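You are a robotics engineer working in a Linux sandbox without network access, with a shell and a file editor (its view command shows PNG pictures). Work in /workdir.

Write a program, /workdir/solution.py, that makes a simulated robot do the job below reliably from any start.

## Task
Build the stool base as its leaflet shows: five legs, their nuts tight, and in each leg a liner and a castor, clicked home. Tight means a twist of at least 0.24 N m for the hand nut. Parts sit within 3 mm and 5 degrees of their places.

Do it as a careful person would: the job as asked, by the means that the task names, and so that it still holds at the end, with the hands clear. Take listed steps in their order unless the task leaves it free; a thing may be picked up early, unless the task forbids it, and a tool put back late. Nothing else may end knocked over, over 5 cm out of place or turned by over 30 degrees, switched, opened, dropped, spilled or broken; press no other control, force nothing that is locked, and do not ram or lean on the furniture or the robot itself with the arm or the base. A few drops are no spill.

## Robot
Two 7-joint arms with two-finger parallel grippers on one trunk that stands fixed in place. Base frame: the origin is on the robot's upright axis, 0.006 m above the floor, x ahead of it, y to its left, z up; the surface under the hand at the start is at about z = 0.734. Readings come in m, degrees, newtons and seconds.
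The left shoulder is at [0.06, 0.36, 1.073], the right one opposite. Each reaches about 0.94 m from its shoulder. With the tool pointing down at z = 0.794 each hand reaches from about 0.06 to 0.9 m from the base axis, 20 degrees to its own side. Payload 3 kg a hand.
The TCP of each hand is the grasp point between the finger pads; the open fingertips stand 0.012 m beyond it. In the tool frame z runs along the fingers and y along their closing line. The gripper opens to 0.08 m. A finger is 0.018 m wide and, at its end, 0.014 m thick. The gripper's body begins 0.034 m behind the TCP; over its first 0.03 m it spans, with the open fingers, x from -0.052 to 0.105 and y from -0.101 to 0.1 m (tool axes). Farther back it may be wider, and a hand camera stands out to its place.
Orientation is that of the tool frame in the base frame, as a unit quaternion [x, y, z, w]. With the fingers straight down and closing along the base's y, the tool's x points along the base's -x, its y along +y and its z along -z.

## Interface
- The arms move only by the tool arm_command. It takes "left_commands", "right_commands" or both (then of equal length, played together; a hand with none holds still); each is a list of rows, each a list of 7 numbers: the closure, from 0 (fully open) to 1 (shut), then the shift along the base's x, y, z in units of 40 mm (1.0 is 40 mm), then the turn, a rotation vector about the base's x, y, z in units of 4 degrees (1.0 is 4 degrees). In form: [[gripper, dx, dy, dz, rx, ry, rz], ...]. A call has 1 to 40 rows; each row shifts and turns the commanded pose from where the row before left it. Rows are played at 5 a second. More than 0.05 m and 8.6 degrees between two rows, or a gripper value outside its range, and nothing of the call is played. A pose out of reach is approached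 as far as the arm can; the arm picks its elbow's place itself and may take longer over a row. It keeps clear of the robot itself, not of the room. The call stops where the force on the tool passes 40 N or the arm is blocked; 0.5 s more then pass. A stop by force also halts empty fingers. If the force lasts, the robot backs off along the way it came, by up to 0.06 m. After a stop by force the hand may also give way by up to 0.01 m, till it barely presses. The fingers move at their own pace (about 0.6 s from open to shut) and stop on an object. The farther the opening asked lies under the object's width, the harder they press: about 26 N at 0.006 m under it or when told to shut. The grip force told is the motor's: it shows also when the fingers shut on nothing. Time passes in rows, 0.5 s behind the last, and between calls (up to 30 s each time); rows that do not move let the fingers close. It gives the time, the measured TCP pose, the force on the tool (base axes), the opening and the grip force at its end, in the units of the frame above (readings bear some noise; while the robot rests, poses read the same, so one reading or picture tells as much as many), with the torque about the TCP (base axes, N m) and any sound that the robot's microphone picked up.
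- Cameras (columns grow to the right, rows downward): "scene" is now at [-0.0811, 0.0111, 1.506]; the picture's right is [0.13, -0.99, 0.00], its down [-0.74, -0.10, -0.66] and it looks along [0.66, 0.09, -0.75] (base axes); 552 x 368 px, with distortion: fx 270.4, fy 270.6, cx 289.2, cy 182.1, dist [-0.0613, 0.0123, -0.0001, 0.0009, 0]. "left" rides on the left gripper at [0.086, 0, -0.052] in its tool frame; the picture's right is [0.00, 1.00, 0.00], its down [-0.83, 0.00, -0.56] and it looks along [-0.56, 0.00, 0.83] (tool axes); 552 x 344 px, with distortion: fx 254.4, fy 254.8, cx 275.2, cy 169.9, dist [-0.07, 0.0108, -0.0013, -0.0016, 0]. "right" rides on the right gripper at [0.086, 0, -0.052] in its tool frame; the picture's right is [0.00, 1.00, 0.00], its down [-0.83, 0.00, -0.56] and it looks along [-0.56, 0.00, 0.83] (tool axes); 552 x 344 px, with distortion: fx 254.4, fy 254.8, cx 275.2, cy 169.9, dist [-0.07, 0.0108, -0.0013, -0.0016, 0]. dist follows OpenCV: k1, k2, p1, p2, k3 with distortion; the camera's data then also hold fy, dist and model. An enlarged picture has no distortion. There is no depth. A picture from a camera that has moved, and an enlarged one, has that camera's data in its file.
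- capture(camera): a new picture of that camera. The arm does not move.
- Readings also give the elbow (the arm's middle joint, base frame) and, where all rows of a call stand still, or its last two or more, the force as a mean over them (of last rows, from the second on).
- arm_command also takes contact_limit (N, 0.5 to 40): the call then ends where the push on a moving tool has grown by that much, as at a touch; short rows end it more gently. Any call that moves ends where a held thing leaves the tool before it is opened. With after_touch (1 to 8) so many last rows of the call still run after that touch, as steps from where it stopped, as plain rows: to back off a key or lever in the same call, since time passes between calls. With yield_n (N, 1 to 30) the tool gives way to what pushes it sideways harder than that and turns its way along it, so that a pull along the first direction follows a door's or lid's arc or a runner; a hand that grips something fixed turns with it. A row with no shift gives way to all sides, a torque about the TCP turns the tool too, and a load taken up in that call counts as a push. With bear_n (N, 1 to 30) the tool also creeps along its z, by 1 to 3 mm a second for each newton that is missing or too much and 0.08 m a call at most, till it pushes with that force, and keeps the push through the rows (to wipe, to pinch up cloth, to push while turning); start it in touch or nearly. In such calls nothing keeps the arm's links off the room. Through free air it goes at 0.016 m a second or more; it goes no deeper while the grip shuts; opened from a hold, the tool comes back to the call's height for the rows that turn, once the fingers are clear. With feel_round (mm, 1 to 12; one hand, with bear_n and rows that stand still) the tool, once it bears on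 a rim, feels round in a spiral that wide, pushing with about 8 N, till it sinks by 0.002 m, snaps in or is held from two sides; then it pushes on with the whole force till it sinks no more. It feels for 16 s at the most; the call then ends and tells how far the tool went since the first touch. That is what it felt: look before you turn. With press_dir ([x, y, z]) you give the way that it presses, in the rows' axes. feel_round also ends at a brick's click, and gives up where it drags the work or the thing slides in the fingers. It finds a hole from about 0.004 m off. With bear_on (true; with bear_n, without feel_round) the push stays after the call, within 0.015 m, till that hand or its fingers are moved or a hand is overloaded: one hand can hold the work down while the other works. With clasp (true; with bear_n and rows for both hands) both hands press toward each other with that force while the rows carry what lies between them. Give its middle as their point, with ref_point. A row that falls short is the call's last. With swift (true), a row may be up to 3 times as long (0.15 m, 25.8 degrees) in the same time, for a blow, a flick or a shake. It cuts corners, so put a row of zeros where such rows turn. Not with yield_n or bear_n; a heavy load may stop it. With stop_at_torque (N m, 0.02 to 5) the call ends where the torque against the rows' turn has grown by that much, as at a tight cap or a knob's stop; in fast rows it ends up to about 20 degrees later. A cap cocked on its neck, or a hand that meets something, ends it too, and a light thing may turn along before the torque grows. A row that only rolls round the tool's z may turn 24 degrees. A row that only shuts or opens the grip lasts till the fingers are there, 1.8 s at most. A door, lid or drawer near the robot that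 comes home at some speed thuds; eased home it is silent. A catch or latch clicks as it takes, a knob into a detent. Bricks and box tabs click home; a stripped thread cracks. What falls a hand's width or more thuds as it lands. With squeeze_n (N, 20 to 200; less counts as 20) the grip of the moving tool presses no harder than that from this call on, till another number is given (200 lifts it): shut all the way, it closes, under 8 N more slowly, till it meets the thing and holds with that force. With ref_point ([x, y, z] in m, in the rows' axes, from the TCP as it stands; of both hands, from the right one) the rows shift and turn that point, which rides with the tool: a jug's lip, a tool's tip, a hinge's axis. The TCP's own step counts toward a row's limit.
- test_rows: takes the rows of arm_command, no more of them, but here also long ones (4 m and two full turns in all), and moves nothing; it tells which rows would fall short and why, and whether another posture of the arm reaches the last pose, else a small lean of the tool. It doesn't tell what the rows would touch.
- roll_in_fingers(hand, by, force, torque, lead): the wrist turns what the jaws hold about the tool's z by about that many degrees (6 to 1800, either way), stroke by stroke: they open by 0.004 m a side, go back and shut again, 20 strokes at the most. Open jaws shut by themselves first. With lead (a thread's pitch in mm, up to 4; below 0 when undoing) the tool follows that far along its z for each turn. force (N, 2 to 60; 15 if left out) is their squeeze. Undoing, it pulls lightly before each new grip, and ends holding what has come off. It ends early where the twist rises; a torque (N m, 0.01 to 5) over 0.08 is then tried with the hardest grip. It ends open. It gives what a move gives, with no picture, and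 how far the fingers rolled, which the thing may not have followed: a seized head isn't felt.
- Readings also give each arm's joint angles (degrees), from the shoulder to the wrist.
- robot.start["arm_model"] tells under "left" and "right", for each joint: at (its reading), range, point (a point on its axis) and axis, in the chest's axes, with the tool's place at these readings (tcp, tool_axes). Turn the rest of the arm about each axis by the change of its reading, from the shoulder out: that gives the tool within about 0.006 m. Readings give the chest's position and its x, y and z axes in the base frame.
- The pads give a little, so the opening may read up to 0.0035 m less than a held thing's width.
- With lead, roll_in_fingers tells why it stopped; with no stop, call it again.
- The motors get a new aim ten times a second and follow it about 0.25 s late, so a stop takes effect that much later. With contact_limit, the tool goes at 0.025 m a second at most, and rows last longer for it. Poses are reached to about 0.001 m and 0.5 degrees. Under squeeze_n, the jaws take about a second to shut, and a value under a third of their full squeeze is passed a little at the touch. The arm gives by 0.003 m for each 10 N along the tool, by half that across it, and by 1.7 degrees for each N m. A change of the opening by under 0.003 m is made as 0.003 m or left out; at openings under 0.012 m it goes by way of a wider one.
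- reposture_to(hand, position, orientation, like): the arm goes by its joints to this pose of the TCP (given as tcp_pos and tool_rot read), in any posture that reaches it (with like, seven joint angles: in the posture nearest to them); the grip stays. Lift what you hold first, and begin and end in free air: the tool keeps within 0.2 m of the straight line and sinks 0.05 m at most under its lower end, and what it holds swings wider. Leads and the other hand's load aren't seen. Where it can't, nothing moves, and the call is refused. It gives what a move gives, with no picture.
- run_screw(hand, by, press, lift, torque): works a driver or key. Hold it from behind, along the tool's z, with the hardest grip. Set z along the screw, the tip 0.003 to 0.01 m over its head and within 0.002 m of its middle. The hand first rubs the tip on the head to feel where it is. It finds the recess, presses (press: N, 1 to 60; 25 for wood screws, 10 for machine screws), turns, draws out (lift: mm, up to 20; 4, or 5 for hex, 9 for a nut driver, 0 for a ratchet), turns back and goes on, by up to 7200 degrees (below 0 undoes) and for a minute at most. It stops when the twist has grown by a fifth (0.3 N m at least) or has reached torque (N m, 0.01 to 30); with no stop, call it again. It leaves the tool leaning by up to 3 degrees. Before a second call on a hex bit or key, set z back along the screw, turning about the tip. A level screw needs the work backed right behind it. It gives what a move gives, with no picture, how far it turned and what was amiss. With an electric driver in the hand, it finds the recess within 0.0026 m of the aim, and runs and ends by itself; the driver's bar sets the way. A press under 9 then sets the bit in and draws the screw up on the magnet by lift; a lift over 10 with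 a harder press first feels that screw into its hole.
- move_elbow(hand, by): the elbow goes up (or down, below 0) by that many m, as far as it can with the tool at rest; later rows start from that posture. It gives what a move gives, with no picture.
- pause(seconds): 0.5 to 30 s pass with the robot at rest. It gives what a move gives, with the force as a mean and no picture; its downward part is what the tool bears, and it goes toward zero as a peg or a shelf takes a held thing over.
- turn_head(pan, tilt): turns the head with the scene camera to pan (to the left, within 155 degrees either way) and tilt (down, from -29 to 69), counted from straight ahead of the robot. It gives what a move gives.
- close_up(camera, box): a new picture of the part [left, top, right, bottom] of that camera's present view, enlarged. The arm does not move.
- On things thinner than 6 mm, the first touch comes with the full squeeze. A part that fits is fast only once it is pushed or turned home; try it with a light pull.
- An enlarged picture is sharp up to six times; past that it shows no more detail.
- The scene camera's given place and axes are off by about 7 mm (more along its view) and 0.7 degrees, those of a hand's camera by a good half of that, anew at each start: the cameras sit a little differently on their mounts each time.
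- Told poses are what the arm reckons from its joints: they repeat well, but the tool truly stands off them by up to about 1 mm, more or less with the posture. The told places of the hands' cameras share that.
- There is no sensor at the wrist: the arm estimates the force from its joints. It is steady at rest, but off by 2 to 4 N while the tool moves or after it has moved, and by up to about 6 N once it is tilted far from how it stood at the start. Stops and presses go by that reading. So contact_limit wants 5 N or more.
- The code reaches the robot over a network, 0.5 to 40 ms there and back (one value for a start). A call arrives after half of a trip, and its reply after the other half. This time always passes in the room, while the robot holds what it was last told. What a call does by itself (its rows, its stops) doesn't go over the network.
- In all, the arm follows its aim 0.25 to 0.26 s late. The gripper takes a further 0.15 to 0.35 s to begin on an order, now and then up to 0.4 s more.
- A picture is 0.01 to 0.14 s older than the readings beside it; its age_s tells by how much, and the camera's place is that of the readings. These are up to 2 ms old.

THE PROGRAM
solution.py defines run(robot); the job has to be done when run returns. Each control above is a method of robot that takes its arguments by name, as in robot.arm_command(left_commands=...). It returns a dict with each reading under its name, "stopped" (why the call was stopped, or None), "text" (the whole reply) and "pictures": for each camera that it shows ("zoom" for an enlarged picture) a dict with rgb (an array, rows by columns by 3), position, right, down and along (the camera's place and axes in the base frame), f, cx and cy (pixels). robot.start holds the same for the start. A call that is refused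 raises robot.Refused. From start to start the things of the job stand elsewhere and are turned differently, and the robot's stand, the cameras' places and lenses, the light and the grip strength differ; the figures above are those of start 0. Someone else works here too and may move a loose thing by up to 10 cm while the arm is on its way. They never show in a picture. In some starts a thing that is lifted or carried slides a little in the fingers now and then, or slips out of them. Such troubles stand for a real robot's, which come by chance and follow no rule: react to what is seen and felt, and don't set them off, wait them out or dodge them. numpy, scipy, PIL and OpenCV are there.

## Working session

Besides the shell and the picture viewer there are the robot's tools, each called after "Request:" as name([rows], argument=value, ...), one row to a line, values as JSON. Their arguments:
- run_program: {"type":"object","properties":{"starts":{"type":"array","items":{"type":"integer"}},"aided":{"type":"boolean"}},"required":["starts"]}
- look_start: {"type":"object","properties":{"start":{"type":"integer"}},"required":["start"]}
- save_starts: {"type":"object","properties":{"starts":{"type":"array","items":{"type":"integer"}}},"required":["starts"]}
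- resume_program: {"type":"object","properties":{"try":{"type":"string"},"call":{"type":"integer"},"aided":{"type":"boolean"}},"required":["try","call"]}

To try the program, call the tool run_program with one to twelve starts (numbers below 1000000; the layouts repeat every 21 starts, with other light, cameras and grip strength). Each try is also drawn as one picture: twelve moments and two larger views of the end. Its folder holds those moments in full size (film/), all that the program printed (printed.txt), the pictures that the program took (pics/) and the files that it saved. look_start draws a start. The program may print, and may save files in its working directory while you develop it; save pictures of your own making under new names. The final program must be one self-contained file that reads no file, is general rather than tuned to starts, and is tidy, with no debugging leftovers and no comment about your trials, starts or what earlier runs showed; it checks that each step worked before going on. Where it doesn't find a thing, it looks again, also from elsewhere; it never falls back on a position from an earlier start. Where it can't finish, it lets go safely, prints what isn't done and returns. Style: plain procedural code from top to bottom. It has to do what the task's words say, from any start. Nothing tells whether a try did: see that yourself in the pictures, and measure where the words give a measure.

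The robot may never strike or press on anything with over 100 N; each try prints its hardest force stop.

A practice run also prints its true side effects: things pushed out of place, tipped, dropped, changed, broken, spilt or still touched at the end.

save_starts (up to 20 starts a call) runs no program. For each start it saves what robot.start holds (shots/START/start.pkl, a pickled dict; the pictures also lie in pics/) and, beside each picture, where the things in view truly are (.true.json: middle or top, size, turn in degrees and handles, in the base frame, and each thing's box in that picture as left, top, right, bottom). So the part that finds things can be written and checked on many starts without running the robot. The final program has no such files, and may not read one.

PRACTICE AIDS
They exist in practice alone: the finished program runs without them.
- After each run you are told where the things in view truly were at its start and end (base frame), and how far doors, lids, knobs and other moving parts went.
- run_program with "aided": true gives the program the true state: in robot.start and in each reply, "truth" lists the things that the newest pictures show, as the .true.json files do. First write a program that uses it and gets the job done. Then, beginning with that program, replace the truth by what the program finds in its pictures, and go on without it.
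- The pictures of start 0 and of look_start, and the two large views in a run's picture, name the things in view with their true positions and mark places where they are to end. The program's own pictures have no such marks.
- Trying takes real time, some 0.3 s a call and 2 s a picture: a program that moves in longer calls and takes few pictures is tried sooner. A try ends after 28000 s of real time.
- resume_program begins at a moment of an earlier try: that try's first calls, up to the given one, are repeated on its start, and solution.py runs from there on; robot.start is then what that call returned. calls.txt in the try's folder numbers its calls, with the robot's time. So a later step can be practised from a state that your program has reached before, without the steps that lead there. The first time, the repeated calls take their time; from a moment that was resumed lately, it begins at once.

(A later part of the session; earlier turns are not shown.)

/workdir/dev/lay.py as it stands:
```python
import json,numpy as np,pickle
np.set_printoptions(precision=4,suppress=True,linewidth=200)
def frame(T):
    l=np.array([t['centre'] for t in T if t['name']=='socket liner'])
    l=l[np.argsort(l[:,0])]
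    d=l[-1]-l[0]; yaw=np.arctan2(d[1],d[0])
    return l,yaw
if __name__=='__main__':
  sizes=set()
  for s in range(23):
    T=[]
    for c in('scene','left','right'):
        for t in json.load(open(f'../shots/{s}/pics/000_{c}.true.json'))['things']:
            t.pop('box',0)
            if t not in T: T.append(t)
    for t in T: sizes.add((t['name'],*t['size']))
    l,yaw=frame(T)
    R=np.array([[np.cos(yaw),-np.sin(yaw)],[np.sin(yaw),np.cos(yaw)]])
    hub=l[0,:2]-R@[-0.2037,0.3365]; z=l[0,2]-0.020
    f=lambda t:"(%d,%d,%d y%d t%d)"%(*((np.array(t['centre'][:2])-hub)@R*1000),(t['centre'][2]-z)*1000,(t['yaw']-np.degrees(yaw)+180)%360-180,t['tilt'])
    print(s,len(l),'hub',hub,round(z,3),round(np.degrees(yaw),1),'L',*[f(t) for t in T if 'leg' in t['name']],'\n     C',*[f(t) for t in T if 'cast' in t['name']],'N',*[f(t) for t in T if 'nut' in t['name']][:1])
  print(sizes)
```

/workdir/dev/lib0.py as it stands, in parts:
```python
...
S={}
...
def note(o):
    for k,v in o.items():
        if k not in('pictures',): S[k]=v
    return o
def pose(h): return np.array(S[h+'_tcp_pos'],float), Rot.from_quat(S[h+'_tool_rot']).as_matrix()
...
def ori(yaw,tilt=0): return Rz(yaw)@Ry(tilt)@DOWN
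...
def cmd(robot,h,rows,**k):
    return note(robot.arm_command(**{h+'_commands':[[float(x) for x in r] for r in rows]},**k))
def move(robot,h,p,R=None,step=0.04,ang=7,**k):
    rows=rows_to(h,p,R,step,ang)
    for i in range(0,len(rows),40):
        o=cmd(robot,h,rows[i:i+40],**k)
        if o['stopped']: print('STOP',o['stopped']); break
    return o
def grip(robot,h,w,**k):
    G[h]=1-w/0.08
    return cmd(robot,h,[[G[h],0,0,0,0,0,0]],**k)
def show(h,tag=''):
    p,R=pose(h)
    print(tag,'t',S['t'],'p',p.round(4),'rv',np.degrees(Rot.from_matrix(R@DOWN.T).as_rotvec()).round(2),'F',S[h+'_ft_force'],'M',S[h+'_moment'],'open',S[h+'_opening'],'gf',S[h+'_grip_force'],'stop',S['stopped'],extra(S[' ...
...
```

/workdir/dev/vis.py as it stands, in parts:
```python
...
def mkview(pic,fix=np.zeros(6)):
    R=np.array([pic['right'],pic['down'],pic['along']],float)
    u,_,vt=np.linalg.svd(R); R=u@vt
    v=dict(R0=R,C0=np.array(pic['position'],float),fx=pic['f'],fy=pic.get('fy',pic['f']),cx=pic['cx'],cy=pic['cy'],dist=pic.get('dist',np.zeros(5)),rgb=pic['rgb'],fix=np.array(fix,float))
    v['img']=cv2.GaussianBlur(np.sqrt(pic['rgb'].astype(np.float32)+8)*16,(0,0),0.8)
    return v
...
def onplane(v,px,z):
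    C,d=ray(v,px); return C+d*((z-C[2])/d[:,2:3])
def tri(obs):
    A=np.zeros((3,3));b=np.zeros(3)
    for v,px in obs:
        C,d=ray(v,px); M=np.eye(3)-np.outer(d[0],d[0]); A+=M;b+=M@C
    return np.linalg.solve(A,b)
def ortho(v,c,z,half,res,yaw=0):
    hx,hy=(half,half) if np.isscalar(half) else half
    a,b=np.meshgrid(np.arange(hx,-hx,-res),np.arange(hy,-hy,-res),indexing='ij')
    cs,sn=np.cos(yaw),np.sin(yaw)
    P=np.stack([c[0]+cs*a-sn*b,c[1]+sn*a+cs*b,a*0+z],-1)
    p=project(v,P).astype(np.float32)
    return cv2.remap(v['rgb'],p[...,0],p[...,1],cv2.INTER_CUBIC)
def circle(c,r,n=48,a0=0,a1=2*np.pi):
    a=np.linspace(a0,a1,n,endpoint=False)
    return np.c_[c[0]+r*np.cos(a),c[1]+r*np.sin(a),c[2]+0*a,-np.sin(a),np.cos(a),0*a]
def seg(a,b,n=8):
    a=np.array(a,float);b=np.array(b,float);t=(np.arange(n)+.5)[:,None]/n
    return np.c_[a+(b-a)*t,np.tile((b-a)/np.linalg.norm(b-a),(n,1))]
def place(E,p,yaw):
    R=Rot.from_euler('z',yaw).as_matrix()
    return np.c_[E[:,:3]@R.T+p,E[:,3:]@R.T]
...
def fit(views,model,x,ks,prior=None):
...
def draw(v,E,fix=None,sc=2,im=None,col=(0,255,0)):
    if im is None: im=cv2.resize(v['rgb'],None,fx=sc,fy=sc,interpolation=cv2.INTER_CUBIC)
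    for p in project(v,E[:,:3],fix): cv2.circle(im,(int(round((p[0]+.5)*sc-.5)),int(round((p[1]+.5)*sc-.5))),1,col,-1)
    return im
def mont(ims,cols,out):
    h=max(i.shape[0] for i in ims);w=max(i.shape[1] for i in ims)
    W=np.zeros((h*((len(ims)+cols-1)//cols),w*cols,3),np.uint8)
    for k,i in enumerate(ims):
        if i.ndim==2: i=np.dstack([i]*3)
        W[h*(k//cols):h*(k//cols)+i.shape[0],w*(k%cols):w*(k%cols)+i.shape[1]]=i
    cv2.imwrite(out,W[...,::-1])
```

View /workdir/pics/a.png

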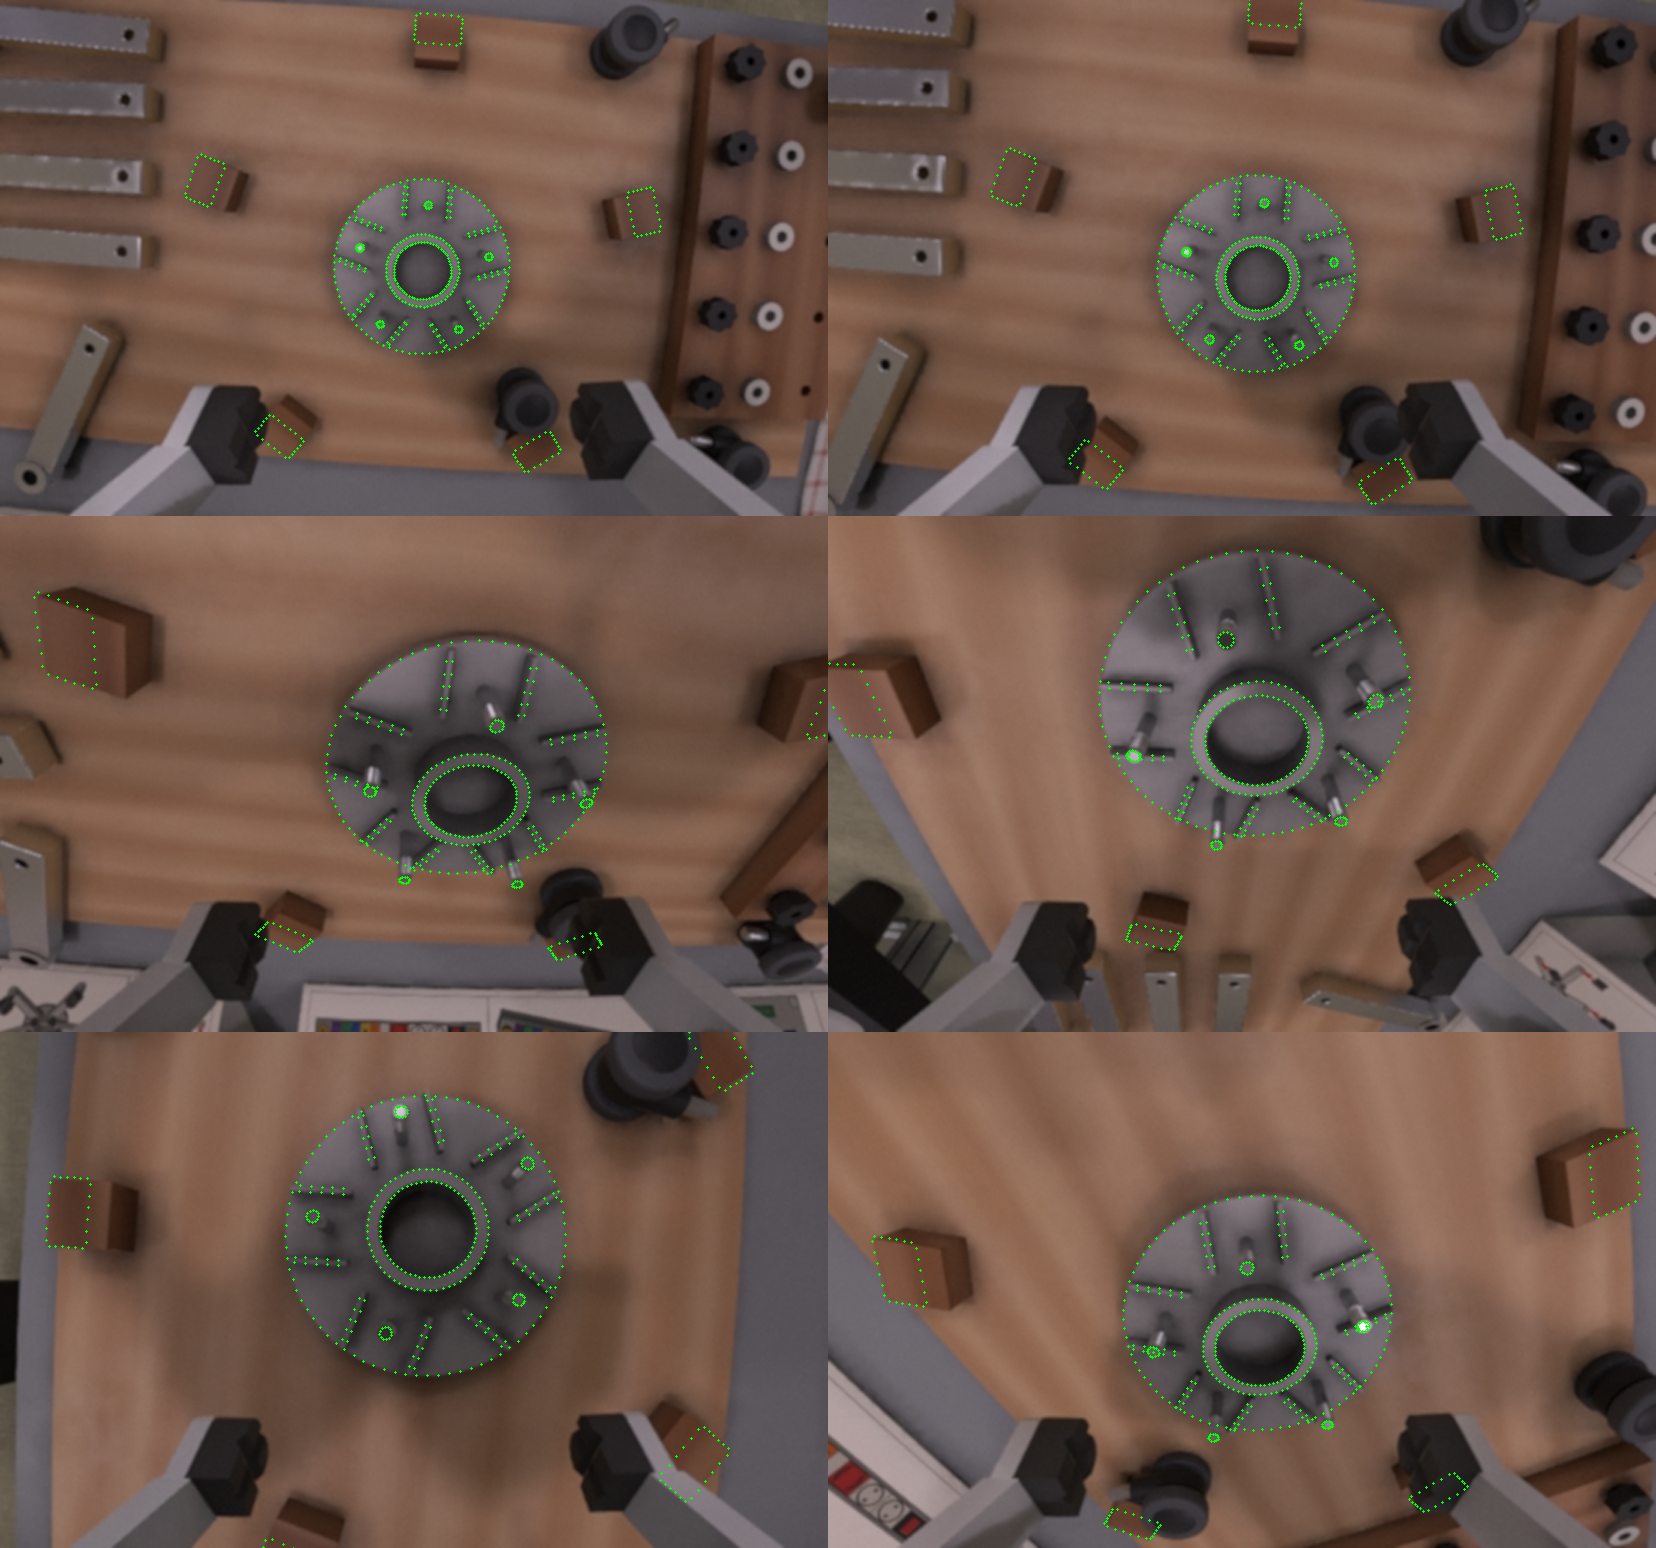

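```bash
cd /workdir/dev; cat > kin.py <<'E'
import numpy as np,pickle,json
from lay import frame
L=pickle.load(open('../runs/005_start0/log.pkl','rb'))
print({t['name'] for p in L for t in p['truth']}, [len(p['truth']) for p in L])
d=pickle.load(open('../shots/0/start.pkl','rb'))
m=d['arm_model']['left'];P=np.array(m['point'])
print(np.linalg.norm(P[3]-P[0]),np.linalg.norm(P[4]-P[3]),np.linalg.norm(np.array(m['tcp'])-P[4]))
HUBS={}
for s in range(40):
    T=json.load(open(f'../shots/{s}/pics/000_scene.true.json'))['things']
    l,yaw=frame(T)
    R=np.array([[np.cos(yaw),-np.sin(yaw)],[np.sin(yaw),np.cos(yaw)]])
    hub=l[0,:2]-R@[-0.2037,0.3365]; z=l[0,2]-0.020
    HUBS[s]=(*hub,z,yaw)
    if s>20: continue
    o=[]
    for a in(36,-36):
        p=hub+0.215*np.array([np.cos(np.radians(a)+yaw),np.sin(np.radians(a)+yaw)])
        o.append([round(float(np.linalg.norm(np.r_[p-[0.06,y],z+0.055-1.073])),3) for y in(.36,-.36)])
    st=[]
    for a in(36,-36):
        p=hub+0.055*np.array([np.cos(np.radians(a)+yaw),np.sin(np.radians(a)+yaw)])
        st.append([round(float(np.linalg.norm(p-[0.06,y])),3) for y in(.36,-.36)])
    print(s,hub.round(3),'socket 3d',o,'stud horiz',st,'liner5',round(np.linalg.norm(l[-1,:2]-[.06,.36]),3))
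pickle.dump(HUBS,open('hubs.pkl','wb'))
E
python3 kin.py
cat > e2.py <<'E'
def run(robot):
    note(robot.start)
    def tr(o): print([(t['name'],t['centre'],t['size'],t['yaw'],t['tilt'],{k:v for k,v in t.items() if k not in('name','centre','size','yaw','tilt','foot_top_z','box')}) for t in o['truth'] if t['name'] not in('stool leg','socket liner')])
    note(robot.turn_head(pan=150,tilt=-20)); tr(robot.capture(camera='scene'))
    move(robot,'right',[0.45,-0.6,1.1],ori(-60,-60)); tr(robot.capture(camera='right'))
    hub=np.array([0.6721,0.0996,0.7909])
    move(robot,'left',hub+[0,0,0.06],ori(0)); tr(robot.capture(camera='left'))
    move(robot,'left',hub+[0,0,0.002],ori(-4),step=0.01,contact_limit=8); show('left'); tr(robot.capture(camera='left'))
    move(robot,'left',hub+[0,0,0.06],ori(0))
    grip(robot,'left',0)
    move(robot,'left',hub+[0,0,0.002],ori(0),step=0.01,contact_limit=8); show('left')
    move(robot,'left',hub+[0,0,-0.02],ori(0),step=0.002,contact_limit=6); show('left','floor')
    move(robot,'left',hub+[0,0,0.002],ori(0),step=0.01); show('left')
    for i in range(10):
        cmd(robot,'left',[[1,-0.002/0.04,0,0,0,0,0]]); show('left','push')
    move(robot,'left',hub+[0,0,0.002],ori(0),step=0.01); show('left')
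    move(robot,'left',hub+[0,0,0.06],ori(0))
    move(robot,'left',hub+[-0.055,0.035,0.06],ori(0))
    move(robot,'left',hub+[-0.055,0.035,0.016],ori(0),step=0.01)
    for i in range(10):
        cmd(robot,'left',[[1,0,-0.002/0.04,0,0,0,0]]); show('left','turn')
    move(robot,'left',hub+[-0.055,0.035,0.016],ori(0),step=0.01)
    move(robot,'left',hub+[-0.055,0.035,0.1],ori(0))
    tr(robot.capture(camera='left'))
    print(robot.test_rows(left_commands=[[1,8,0,0,0,0,0]]))
    print(robot.test_rows(left_commands=[[1,1,0,0,0,0,0]]))
E
cat lib0.py e2.py > ../solution.py
```

```text
{'stool leg', 'new castor', 'hand nut', 'socket liner'} [16, 16, 16, 16, 16, 16, 16, 16, 16, 16, 16, 16, 16, 16, 16, 16, 16, 16, 16, 16, 16, 16, 16, 16, 16, 16, 16, 16, 16, 16, 16, 16, 16, 16, 16, 16, 16, 16, 16, 16, 16, 16]
0.32657092644630814 0.39274528641347184 0.22495195042497407
0 [0.671 0.099] socket 3d [[0.853, 1.016], [0.914, 0.881]] stud horiz [[0.698, 0.82], [0.717, 0.779]] liner5 0.741
1 [ 0.703 -0.004] socket 3d [[0.897, 0.984], [0.986, 0.878]] stud horiz [[0.765, 0.79], [0.793, 0.757]] liner5 0.761
2 [0.744 0.15 ] socket 3d [[0.902, 1.1], [0.959, 0.976]] stud horiz [[0.75, 0.908], [0.767, 0.871]] liner5 0.795
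3 [0.673 0.052] socket 3d [[0.852, 0.992], [0.94, 0.882]] stud horiz [[0.713, 0.793], [0.74, 0.759]] liner5 0.712
4 [0.713 0.166] socket 3d [[0.864, 1.088], [0.931, 0.97]] stud horiz [[0.714, 0.894], [0.735, 0.858]] liner5 0.746
5 [0.731 0.035] socket 3d [[0.919, 1.026], [0.988, 0.907]] stud horiz [[0.777, 0.834], [0.799, 0.798]] liner5 0.802
6 [0.642 0.07 ] socket 3d [[0.825, 0.977], [0.905, 0.854]] stud horiz [[0.679, 0.778], [0.704, 0.74]] liner5 0.693
7 [0.573 0.087] socket 3d [[0.737, 0.934], [0.84, 0.82]] stud horiz [[0.603, 0.735], [0.636, 0.699]] liner5 0.586
8 [0.639 0.163] socket 3d [[0.798, 1.028], [0.861, 0.893]] stud horiz [[0.644, 0.835], [0.665, 0.794]] liner5 0.69
9 [0.64  0.032] socket 3d [[0.834, 0.955], [0.921, 0.838]] stud horiz [[0.693, 0.755], [0.721, 0.719]] liner5 0.695
10 [0.686 0.042] socket 3d [[0.851, 0.995], [0.956, 0.905]] stud horiz [[0.724, 0.798], [0.757, 0.771]] liner5 0.693
11 [0.637 0.215] socket 3d [[0.783, 1.061], [0.843, 0.927]] stud horiz [[0.628, 0.869], [0.647, 0.829]] liner5 0.679
12 [0.658 0.158] socket 3d [[0.808, 1.043], [0.886, 0.926]] stud horiz [[0.66, 0.846], [0.685, 0.811]] liner5 0.678
13 [0.72  0.122] socket 3d [[0.891, 1.067], [0.947, 0.937]] stud horiz [[0.736, 0.872], [0.753, 0.833]] liner5 0.783
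14 [0.671 0.023] socket 3d [[0.865, 0.972], [0.947, 0.855]] stud horiz [[0.726, 0.776], [0.752, 0.74]] liner5 0.734
15 [0.713 0.049] socket 3d [[0.872, 1.018], [0.974, 0.928]] stud horiz [[0.747, 0.824], [0.778, 0.797]] liner5 0.721
16 [0.644 0.048] socket 3d [[0.828, 0.963], [0.913, 0.845]] stud horiz [[0.689, 0.767], [0.716, 0.73]] liner5 0.693
17 [0.728 0.072] socket 3d [[0.907, 1.043], [0.97, 0.919]] stud horiz [[0.761, 0.851], [0.78, 0.814]] liner5 0.796
18 [0.533 0.098] socket 3d [[0.7, 0.913], [0.801, 0.789]] stud horiz [[0.562, 0.713], [0.595, 0.674]] liner5 0.551
19 [0.653 0.141] socket 3d [[0.82, 1.024], [0.879, 0.886]] stud horiz [[0.665, 0.831], [0.684, 0.789]] liner5 0.713
20 [0.563 0.1  ] socket 3d [[0.726, 0.937], [0.827, 0.82]] stud horiz [[0.588, 0.737], [0.621, 0.7]] liner5 0.574
```

Request:
run_program(starts=[0], aided=true)

```text
start 0: the program ran to its end; ended at 41 s after 42 calls; force stops 0; side effects: none; picture: runs/006_start0/film.png
truly, at the start (base frame, m): stool leg middle [0.446, -0.246, 0.758], turned -98.0 degrees; socket liner middle [0.495, 0.451, 0.766], turned -94.0 degrees; stool leg middle [0.51, -0.251, 0.758], turned -94.0 degrees; socket liner middle [0.57, 0.445, 0.766], turned -94.0 degrees; stool leg middle [0.58, -0.256, 0.758], turned -94.0 degrees; socket liner middle [0.646, 0.439, 0.766], turned -94.0 degrees; stool leg middle [0.65, -0.262, 0.758], turned -94.0 degrees; socket liner middle [0.722, 0.433, 0.766], turned -94.0 degrees; stool leg middle [0.819, -0.264, 0.758], turned -30.0 degrees; socket liner middle [0.798, 0.427, 0.766], turned -94.0 degrees; hand nut middle [0.49, 0.392, 0.778], turned -94.0 degrees; new castor middle [0.514, 0.513, 0.787], turned -94.0 degrees; hand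 nut middle [0.566, 0.386, 0.778], turned -94.0 degrees; new castor middle [0.463, 0.295, 0.768], turned 98.0 degrees; hand nut middle [0.642, 0.38, 0.778], turned -94.0 degrees; new castor middle [0.624, 0.587, 0.757], turned 174.0 degrees
truly, at the end (base frame, m): socket liner middle [0.722, 0.433, 0.766], turned -94.0 degrees; stool leg middle [0.819, -0.264, 0.758], turned -30.0 degrees; socket liner middle [0.798, 0.427, 0.766], turned -94.0 degrees; hand nut middle [0.642, 0.38, 0.778], turned -94.0 degrees; hand nut middle [0.717, 0.374, 0.778], turned -94.0 degrees; new castor middle [0.868, 0.402, 0.768], turned -135.0 degrees; hand nut middle [0.793, 0.368, 0.778], turned -94.0 degrees; new castor middle [0.812, 0.194, 0.768], turned -47.0 degrees; stool hub middle [0.673, 0.099, 0.777], turned -94.0 degrees; stool kit board middle [0.656, 0.08, 0.752], turned -94.0 degrees
 [0.642, 0.38, 0.778], 'size': [0.032, 0.03, 0.017], 'yaw': -94.0, 'tilt': 0, 'foot_top_z': [0.77, 0.787]}, {'name': 'hand nut', 'centre': [0.717, 0.374, 0.778], 'size': [0.032, 0.03, 0.017], 'yaw': -94.0, 'tilt': 0, 'foot_top_z': [0.77, 0.787]}, {'name': 'new castor', 'centre': [0.868, 0.402, 0.768], 'size': [0.045, 0.05, 0.077], 'yaw': -135.0, 'tilt': 90, 'foot_top_z': [0.746, 0.791]}, {'name': 'hand nut', 'centre': [0.793, 0.368, 0.778], 'size': [0.032, 0.03, 0.017], 'yaw': -94.0, 'tilt': 0, 'foot_top_z': [0.77, 0.787]}, {'name': 'new castor', 'centre': [0.812, 0.194, 0.768], 'size': [0.045, 0.05, 0.077], 'yaw': -47.0, 'tilt': 90, 'foot_top_z': [0.746, 0.791]}, {'name': 'stool hub', 'centre': [0.673, 0.099, 0.777], 'size': [0.16, 0.16, 0.058], 'yaw': -94.0, 'tilt': 0, 'foot_top_z': [0.748, 0.806]}, {'name': 'stool kit board', 'centre': [0.656, 0.08, 0.752], 'size': [0.92, 0.45, 0.036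], 'yaw': -94.0, 'tilt': 0, 'foot_top_z': [0.734, 0.77]}], 'pictures': {}}
{'stopped': None, 'text': 'every row is in reach', 'every row is in reach': '', 'truth': [{'name': 'socket liner', 'centre': [0.722, 0.433, 0.766], 'size': [0.026, 0.026, 0.024], 'yaw': -94.0, 'tilt': 0, 'foot_top_z': [0.754, 0.778]}, {'name': 'stool leg', 'centre': [0.819, -0.264, 0.758], 'size': [0.197, 0.036, 0.024], 'yaw': -30.0, 'tilt': 0, 'foot_top_z': [0.746, 0.77]}, {'name': 'socket liner', 'centre': [0.798, 0.427, 0.766], 'size': [0.026, 0.026, 0.024], 'yaw': -94.0, 'tilt': 0, 'foot_top_z': [0.754, 0.778]}, {'name': 'hand nut', 'centre': [0.642, 0.38, 0.778], 'size': [0.032, 0.03, 0.017], 'yaw': -94.0, 'tilt': 0, 'foot_top_z': [0.77, 0.787]}, {'name': 'hand nut', 'centre': [0.717, 0.374, 0.778], 'size': [0.032, 0.03, 0.017], 'yaw': -94.0, 'tilt': 0, 'foot_top_z': [0.77, 0.787]}, {'name': 'new castor', 'centre': [0.868, 0.402, 0.768], 'size': [0.045, 0.05, 0.077], 'yaw': -135.0, 'tilt': 90, 'foot_top_z': [0.746, 0.791]}, {'name': 'hand nut', 'centre': [0.793, 0.368, 0.778], 'size': [0.032, 0.03, 0.017], 'yaw': -94.0, 'tilt': 0, 'foot_top_z': [0.77, 0.787]}, {'name': 'new castor', 'centre': [0.812, 0.194, 0.768], 'size': [0.045, 0.05, 0.077], 'yaw': -47.0, 'tilt': 90, 'foot_top_z': [0.746, 0.791]}, {'name': 'stool hub', 'centre': [0.673, 0.099, 0.777], 'size': [0.16, 0.16, 0.058], 'yaw': -94.0, 'tilt': 0, 'foot_top_z': [0.748, 0.806]}, {'name': 'stool kit board', 'centre': [0.656, 0.08, 0.752], 'size': [0.92, 0.45, 0.036], 'yaw': -94.0, 'tilt': 0, 'foot_top_z': [0.734, 0.77]}], 'pictures': {}}
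```

```bash
cd /workdir; cut -c1-420 runs/006_start0/printed.txt | grep -v "^\[" 
```

```text
 t 11.0 p [0.673  0.0992 0.7926] rv [-0.34 -0.34 -4.01] F [0.5, -1.4, 0.9] M [0.05, -0.22, 0.07] open 0.0799 gf 0.0 stop None []
 t 16.3 p [0.6726 0.0998 0.7928] rv [ 0.34 -0.11  0.11] F [0.0, -0.2, 1.6] M [-0.14, -0.22, -0.04] open 0.0 gf 19.6 stop None []
STOP stopped in row 9 (left hand): the force on the tool changed by as much as was asked; the commanded pose now lies on the row's line, as far along as the tool got
floor t 18.7 p [0.6724 0.0994 0.7823] rv [ 0.34 -0.11  0.11] F [-0.5, -0.9, 1.1] M [-0.04, -0.06, 0.18] open 0.0 gf 20.0 stop stopped in row 9 (left hand): the force on the tool changed by as much as was asked; the commanded pose now lies on the row's line, as far along as the tool got ["stopped in row 9 (left hand): the force on the tool changed by as much as was asked; the commanded pose now lies on the row's line,
 t 19.6 p [0.672  0.1006 0.7931] rv [-0.11  0.23  0.23] F [0.6, -1.3, 1.3] M [0.04, -0.06, 0.08] open 0.0 gf 20.0 stop None []
push t 20.3 p [0.6695 0.1    0.7928] rv [-0.23  0.11  0.11] F [0.6, -0.6, 0.9] M [-0.02, 0.03, -0.01] open 0.0 gf 20.0 stop None []
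push t 21.0 p [0.6684 0.0998 0.793 ] rv [-0.11  0.11  0.11] F [1.0, -0.7, 0.8] M [0.1, -0.02, 0.02] open 0.0 gf 19.9 stop None []
push t 21.8 p [0.6662 0.0998 0.7927] rv [-0.11  0.11  0.11] F [1.1, -1.1, 0.2] M [0.09, -0.09, -0.11] open 0.0 gf 19.6 stop None []
push t 22.5 p [0.6641 0.0999 0.793 ] rv [-0.11  0.11  0.11] F [1.4, -1.4, 1.0] M [0.08, 0.06, 0.04] open 0.0 gf 19.7 stop None []
push t 23.2 p [0.6623 0.1005 0.7927] rv [-0.11  0.23  0.11] F [0.7, -2.3, 1.2] M [0.08, -0.16, 0.02] open 0.0 gf 19.4 stop None []
push t 23.9 p [0.6601 0.1001 0.7926] rv [-0.23  0.11  0.11] F [0.7, -2.3, 1.2] M [0.11, -0.26, -0.09] open 0.0 gf 20.0 stop None []
push t 24.7 p [0.6596 0.1005 0.7926] rv [-0.23  0.    0.11] F [4.1, -2.0, -0.2] M [0.07, -0.44, -0.1] open 0.0 gf 20.2 stop None []
push t 25.4 p [0.6591 0.1008 0.7926] rv [-0.34 -0.23  0.  ] F [9.2, -2.2, -1.4] M [0.13, -0.38, -0.08] open 0.0 gf 19.9 stop None []
push t 26.1 p [0.6587 0.1009 0.7927] rv [-0.34 -0.46  0.  ] F [13.0, -2.0, -2.7] M [0.04, -0.31, -0.1] open 0.0 gf 20.0 stop None []
push t 26.9 p [0.6582 0.1011 0.7929] rv [-0.34 -0.57 -0.11] F [16.1, -1.9, -3.5] M [0.14, -0.28, -0.19] open 0.0 gf 20.2 stop None []
 t 27.8 p [0.6661 0.0985 0.793 ] rv [-0.23  0.69 -0.11] F [-0.4, -0.5, 0.5] M [0.07, -0.19, 0.12] open 0.0 gf 19.8 stop None []
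turn t 31.9 p [0.6172 0.132  0.8065] rv [ 0.    0.   -0.11] F [0.3, 0.0, -0.2] M [-0.11, -0.18, -0.13] open 0.0 gf 19.9 stop None []
turn t 32.6 p [0.6177 0.1309 0.8064] rv [ 0.    0.   -0.11] F [0.8, -0.1, 0.1] M [0.02, -0.16, -0.09] open 0.0 gf 19.8 stop None []
turn t 33.3 p [0.6175 0.1285 0.8065] rv [ 0.    0.   -0.11] F [0.3, 0.1, 0.1] M [0.09, -0.1, -0.06] open 0.0 gf 20.0 stop None []
turn t 34.1 p [0.6174 0.1261 0.8064] rv [ 0.    0.   -0.11] F [-0.6, -0.5, 0.2] M [-0.01, -0.41, -0.04] open 0.0 gf 19.6 stop None []
turn t 34.8 p [0.6178 0.1245 0.8065] rv [ 0.    0.   -0.11] F [-0.1, -0.3, 0.8] M [-0.16, -0.2, -0.01] open 0.0 gf 19.1 stop None []
turn t 35.5 p [0.6175 0.1226 0.8064] rv [ 0.    0.   -0.11] F [-0.5, -0.5, 0.6] M [0.03, -0.27, 0.01] open 0.0 gf 19.7 stop None []
turn t 36.2 p [0.6173 0.1208 0.8064] rv [ 0.    0.   -0.11] F [0.2, -0.4, 0.3] M [-0.02, -0.31, 0.05] open 0.0 gf 19.6 stop None []
turn t 37.0 p [0.6175 0.12   0.8066] rv [0.11 0.   0.  ] F [-1.0, 3.2, 1.5] M [-0.19, -0.29, 0.0] open 0.0 gf 19.7 stop None []
turn t 37.7 p [0.6175 0.1197 0.8067] rv [0.23 0.11 0.  ] F [-2.6, 6.7, 2.0] M [-0.12, -0.31, 0.07] open 0.0 gf 19.9 stop None []
turn t 38.4 p [0.6175 0.1195 0.8067] rv [0.23 0.11 0.11] F [-1.6, 8.5, 1.9] M [-0.09, -0.31, 0.09] open 0.0 gf 19.5 stop None []
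{'stopped': None, 'text': 'left hand would fall short: row 1 (row 1: the arm is stretched; short by 0.102 m and 0.0 degrees; no clear posture reaches the last pose from here)', 'left hand would fall short': 'row 1 (row 1: the arm is stretched; short by 0.102 m and 0.0 degrees; no clear posture reaches the last pose from here)', 'truth': [{'name': 'socket liner', 'centre': [0.722, 0.433, 0.766], 'size': [0.026, 0.026,
{'stopped': None, 'text': 'every row is in reach', 'every row is in reach': '', 'truth': [{'name': 'socket liner', 'centre': [0.722, 0.433, 0.766], 'size': [0.026, 0.026, 0.024], 'yaw': -94.0, 'tilt': 0, 'foot_top_z': [0.754, 0.778]}, {'name': 'stool leg', 'centre': [0.819, -0.264, 0.758], 'size': [0.197, 0.036, 0.024], 'yaw': -30.0, 'tilt': 0, 'foot_top_z': [0.746, 0.77]}, {'name': 'socket liner', 'centre': [0.798, 
```

```bash
cd /workdir/dev; cat > e3.py <<'E'
def run(robot):
    note(robot.start)
    def tr(o): print([(t['name'],t['centre'],t['yaw'],t['tilt']) for t in o['truth'] if t['name'] in('stool hub','stool kit board')])
    note(robot.turn_head(pan=150,tilt=-20)); robot.capture(camera='scene')
    move(robot,'right',[0.45,-0.6,1.1],ori(-60,-60)); robot.capture(camera='right')
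    hub=np.array([0.6721,0.0996,0.7909])
    grip(robot,'left',0)
    move(robot,'left',hub+[-0.055,0.035,0.06],ori(0))
    move(robot,'left',hub+[-0.055,0.024,0.016],ori(0),step=0.01)
    for i in range(10):
        cmd(robot,'left',[[1,0,-0.0015/0.04,0,0,0,0]]); show('left','turn')
    move(robot,'left',hub+[-0.055,0.035,0.016],ori(0),step=0.01)
    move(robot,'left',hub+[-0.055,0.035,0.1],ori(0))
    tr(robot.capture(camera='left'))
    move(robot,'left',hub+[0,0,0.06],ori(0))
    move(robot,'left',hub+[0,0,0.0],ori(0),step=0.01,contact_limit=8); show('left')
    for i in range(10):
        cmd(robot,'left',[[1,-0.003/0.04,0,0,0,0,0]]); show('left','push')
    cmd(robot,'left',[[1,0.003/0.04,0,0,0,0,0]]*10)
    move(robot,'left',hub+[0,0,0.06],ori(0))
    tr(robot.capture(camera='left'))
    move(robot,'left',hub+[0,0,0.12],ori(0))
    sh=np.array([0.06,0.36,1.073])
    for tilt,r in((0,0.79),(0,0.80),(0,0.81),(0,0.82),(-50,0.90),(-50,0.91),(-50,0.92),(-50,0.93),(-50,0.94)):
        a=np.radians(-35)
        p=sh+[r*np.cos(a),r*np.sin(a),-0.22]
        move(robot,'left',p,ori(-35,tilt)); show('left',str((tilt,r))); q=pose('left')[0]-sh; print(np.linalg.norm(q[:2]),np.linalg.norm(q),S['left_joint angles'])
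E
cat lib0.py e3.py > ../solution.py
cat > m3.py <<'E'
from vis import *
np.set_printoptions(precision=4,suppress=True,linewidth=160)
L=pickle.load(open('../runs/005_start0/log.pkl','rb'))
V=[mkview(p) for p in L if p['tag']=='leg'][1::2]
def model(x,i):
    cx,cy,yaw,zs,zb,ro,ri,d,rh,e,w=x[6:]
    E=[circle((d,0,zs),ro,40,-2,2),circle((d,0,zs),ri,40),circle((0,0,zb),rh,24),seg((-e,-w,zb),(-e,w,zb)),seg((-e,w,zb),(d-.02,w,zb),30),seg((-e,-w,zb),(d-.02,-w,zb),30)]
    E=place(np.vstack(E),(cx,cy,0),yaw); s=np.array([0.07*np.cos(-0.0735),0.07*np.sin(-0.0735),0,0,0,0])
    return np.r_[E,E+s,E-s],x[:6]
h=tri([(V[0],(925-552,872-694)),(V[1],(1549-1104,878-694)),(V[2],(425,1230-1041)),(V[3],(815-552,1326-1041)),(V[4],(1395-1104,1065-1041))])
s=tri([(V[0],(728-552,858-694)),(V[1],(1196-1104,852-694)),(V[2],(109,1217-1041)),(V[3],(839-552,1058-1041)),(V[4],(1371-1104,1335-1041))])
print(h,s,np.linalg.norm(h-s))
x=[0]*6+[h[0],h[1],np.arctan2(*(s-h)[1::-1]),s[2],h[2],0.018,0.0085,np.linalg.norm(h-s),0.005,0.018,0.015]
x,per=fit(V,model,x,[7,6,5,4,3,3,2,2,2,2]);print(x,per)
ims=[draw(V[i],*model(x,i),sc=1.5) for i in(1,2)]
fix=np.array([-0.001,0.0001,0.0051,0.0033,-0.006,-0.0063])
V=[mkview(p,fix) for p in L if p['tag']=='rack'][1::2]
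w=tri([(V[0],(1350-1104,894-694)),(V[1],(244,231)),(V[2],(854-552,240)),(V[3],(1350-1104,209))]);print('wheel face',w)
ims.append(ortho(V[0],w,0.7685,0.06,0.0002,np.radians(135)))
print('liner',tri([(V[4],(278,509-347)),(V[5],(824-552,507-347)),(V[7],(286,859-694))]))
print('nut',tri([(V[4],(116,497-347)),(V[5],(658-552,520-347)),(V[6],(1357-1104,620-347)),(V[7],(235,755-694))]))
print('hole2',tri([(V[6],(1619-1104,376-347)),(V[7],(167,955-694))]),onplane(V[7],[(167,955-694),(31,977-694)],0.770))
print('rack',onplane(V[4],[(74,420-347),(518,447-347)],0.770))
ims.append(ortho(V[4],(0.495,0.42),0.778,0.06,0.0002,-0.0735))
mont(ims,2,'../pics/a.png')
E
python3 m3.py
```

```text
[ 0.585  -0.1763  0.7641] [ 0.5732 -0.339   0.7669] 0.1631290215260425
[ 0.0025  0.0021  0.0025  0.0001  0.0045 -0.0004  0.5862 -0.1774 -1.6458  0.7692  0.7661  0.0181  0.0087  0.1597  0.005   0.0181  0.0152] [0.24, 0.23, 0.32, 0.69, 0.47]
wheel face [0.4715 0.2847 0.7896]
liner [0.4945 0.4498 0.778 ]
nut [0.4902 0.391  0.7874]
hole2 [0.5746 0.507  0.7698] [[0.5744 0.5067 0.77  ]
 [0.65   0.501  0.77  ]]
rack [[0.4599 0.3701 0.77  ]
 [0.4715 0.5441 0.77  ]]
```

Request:
run_program(starts=[0], aided=true)

```text
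start 0: the program ran to its end; ended at 46 s after 45 calls; force stops 0; side effects: none; picture: runs/007_start0/film.png
truly, at the start (base frame, m): stool leg middle [0.446, -0.246, 0.758], turned -98.0 degrees; socket liner middle [0.495, 0.451, 0.766], turned -94.0 degrees; stool leg middle [0.51, -0.251, 0.758], turned -94.0 degrees; socket liner middle [0.57, 0.445, 0.766], turned -94.0 degrees; stool leg middle [0.58, -0.256, 0.758], turned -94.0 degrees; socket liner middle [0.646, 0.439, 0.766], turned -94.0 degrees; stool leg middle [0.65, -0.262, 0.758], turned -94.0 degrees; socket liner middle [0.722, 0.433, 0.766], turned -94.0 degrees; stool leg middle [0.819, -0.264, 0.758], turned -30.0 degrees; socket liner middle [0.798, 0.427, 0.766], turned -94.0 degrees; hand nut middle [0.49, 0.392, 0.778], turned -94.0 degrees; new castor middle [0.514, 0.513, 0.787], turned -94.0 degrees; hand nut middle [0.566, 0.386, 0.778], turned -94.0 degrees; new castor middle [0.463, 0.295, 0.768], turned 98.0 degrees; hand nut middle [0.642, 0.38, 0.778], turned -94.0 degrees; new castor middle [0.624, 0.587, 0.757], turned 174.0 degrees
truly, at the end (base frame, m): new castor middle [0.868, 0.402, 0.768], turned -135.0 degrees; hand nut middle [0.793, 0.368, 0.778], turned -94.0 degrees; new castor middle [0.812, 0.194, 0.768], turned -47.0 degrees; stool base leaflet middle [1.047, -0.355, 0.867], turned -94.0 degrees; stool hub middle [0.672, 0.099, 0.777], turned -94.0 degrees; stool kit board middle [0.656, 0.08, 0.752], turned -94.0 degrees; power rail leaflet middle [1.092, 0.147, 0.867], turned -94.0 degrees
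tool hub', [0.672, 0.099, 0.777], -94.0, 0), ('stool kit board', [0.656, 0.08, 0.752], -94.0, 0)]
(0, 0.79) t 37.4 p [ 0.7075 -0.0924  0.853 ] rv [  0.12  -0.12 -35.17] F [1.1, 0.2, 0.7] M [-0.14, -0.22, 0.14] open 0.0 gf 20.2 stop None []
0.7898873400681897 0.8199524437429282 [27.8, 63.4, 14.0, 52.0, -13.9, 65.9, 4.7]
(0, 0.8) t 38.2 p [ 0.7152 -0.0994  0.8521] rv [  0.     0.12 -34.55] F [0.4, -1.2, -0.3] M [0.07, -0.06, -0.01] open 0.0 gf 20.2 stop None []
0.8002095975430438 0.8301398737562243 [29.3, 68.6, 13.6, 42.1, -13.5, 70.4, 4.4]
(0, 0.81) t 39.4 p [ 0.7219 -0.1038  0.8535] rv [ -0.23  -0.23 -35.28] F [-0.5, -0.6, -0.5] M [-0.12, -0.17, 0.03] open 0.0 gf 20.3 stop None []
0.8082215352240992 0.8374976417877246 [32.3, 77.7, 10.4, 24.8, -10.4, 77.6, 1.5]
(0, 0.82) t 40.1 p [ 0.7218 -0.104   0.8534] rv [ -0.23  -0.23 -35.28] F [-0.5, -0.4, -0.6] M [-0.17, -0.31, 0.11] open 0.0 gf 20.5 stop None ['left hand out of reach, approached as far as the arm can: row 1 (row 1: the arm is stretched; short by 0.014 m and 1.0 degrees)']
0.8082544401362729 0.8375556100940402 [32.4, 77.6, 10.4, 25.0, -10.4, 77.5, 1.5]
(-50, 0.9) t 42.5 p [ 0.7971 -0.1556  0.8532] rv [-15.36 -48.37 -32.53] F [3.0, -0.5, -0.5] M [0.06, -0.27, -0.23] open 0.0 gf 20.1 stop None []
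0.8995330844388104 0.9259977375782298 [33.7, 74.0, 1.6, 52.4, -5.1, 3.6, 3.6]
(-50, 0.91) t 43.3 p [ 0.805 -0.162  0.853] rv [-15.25 -48.27 -32.54] F [4.1, -2.2, -0.1] M [0.06, -0.07, -0.22] open 0.0 gf 19.9 stop None []
0.9096752167669515 0.9359001015065659 [33.8, 78.6, 2.1, 43.8, -4.9, 7.7, 3.0]
(-50, 0.92) t 44.1 p [ 0.8112 -0.1669  0.8522] rv [-14.89 -48.26 -32.77] F [5.0, -0.7, -0.6] M [0.27, 0.03, -0.32] open 0.0 gf 20.9 stop None []
0.9175647388604251 0.9437572198399332 [34.2, 86.8, 2.2, 28.5, -4.4, 15.0, 2.0]
(-50, 0.93) t 44.8 p [ 0.8115 -0.1664  0.8523] rv [-14.88 -48.37 -32.77] F [5.0, -0.6, -0.7] M [0.09, 0.06, -0.33] open 0.0 gf 20.5 stop None ['left hand out of reach, approached as far as the arm can: row 1 (row 1: the arm is stretched; short by 0.012 m and 0.0 degrees)']
0.9175234111454595 0.9436936473241727 [34.2, 86.8, 2.2, 28.5, -4.4, 14.8, 2.0]
(-50, 0.94) t 45.5 p [ 0.8115 -0.1664  0.8524] rv [-14.88 -48.37 -32.77] F [5.0, -0.6, -0.6] M [0.11, 0.07, -0.35] open 0.0 gf 20.9 stop None ['left hand out of reach, approached as far as the arm can: row 1 (row 1: the arm is stretched; short by 0.023 m and 0.0 degrees)']
0.9175234111454595 0.9436702655059128 [34.2, 86.8, 2.2, 28.5, -4.4, 14.8, 2.0]
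```

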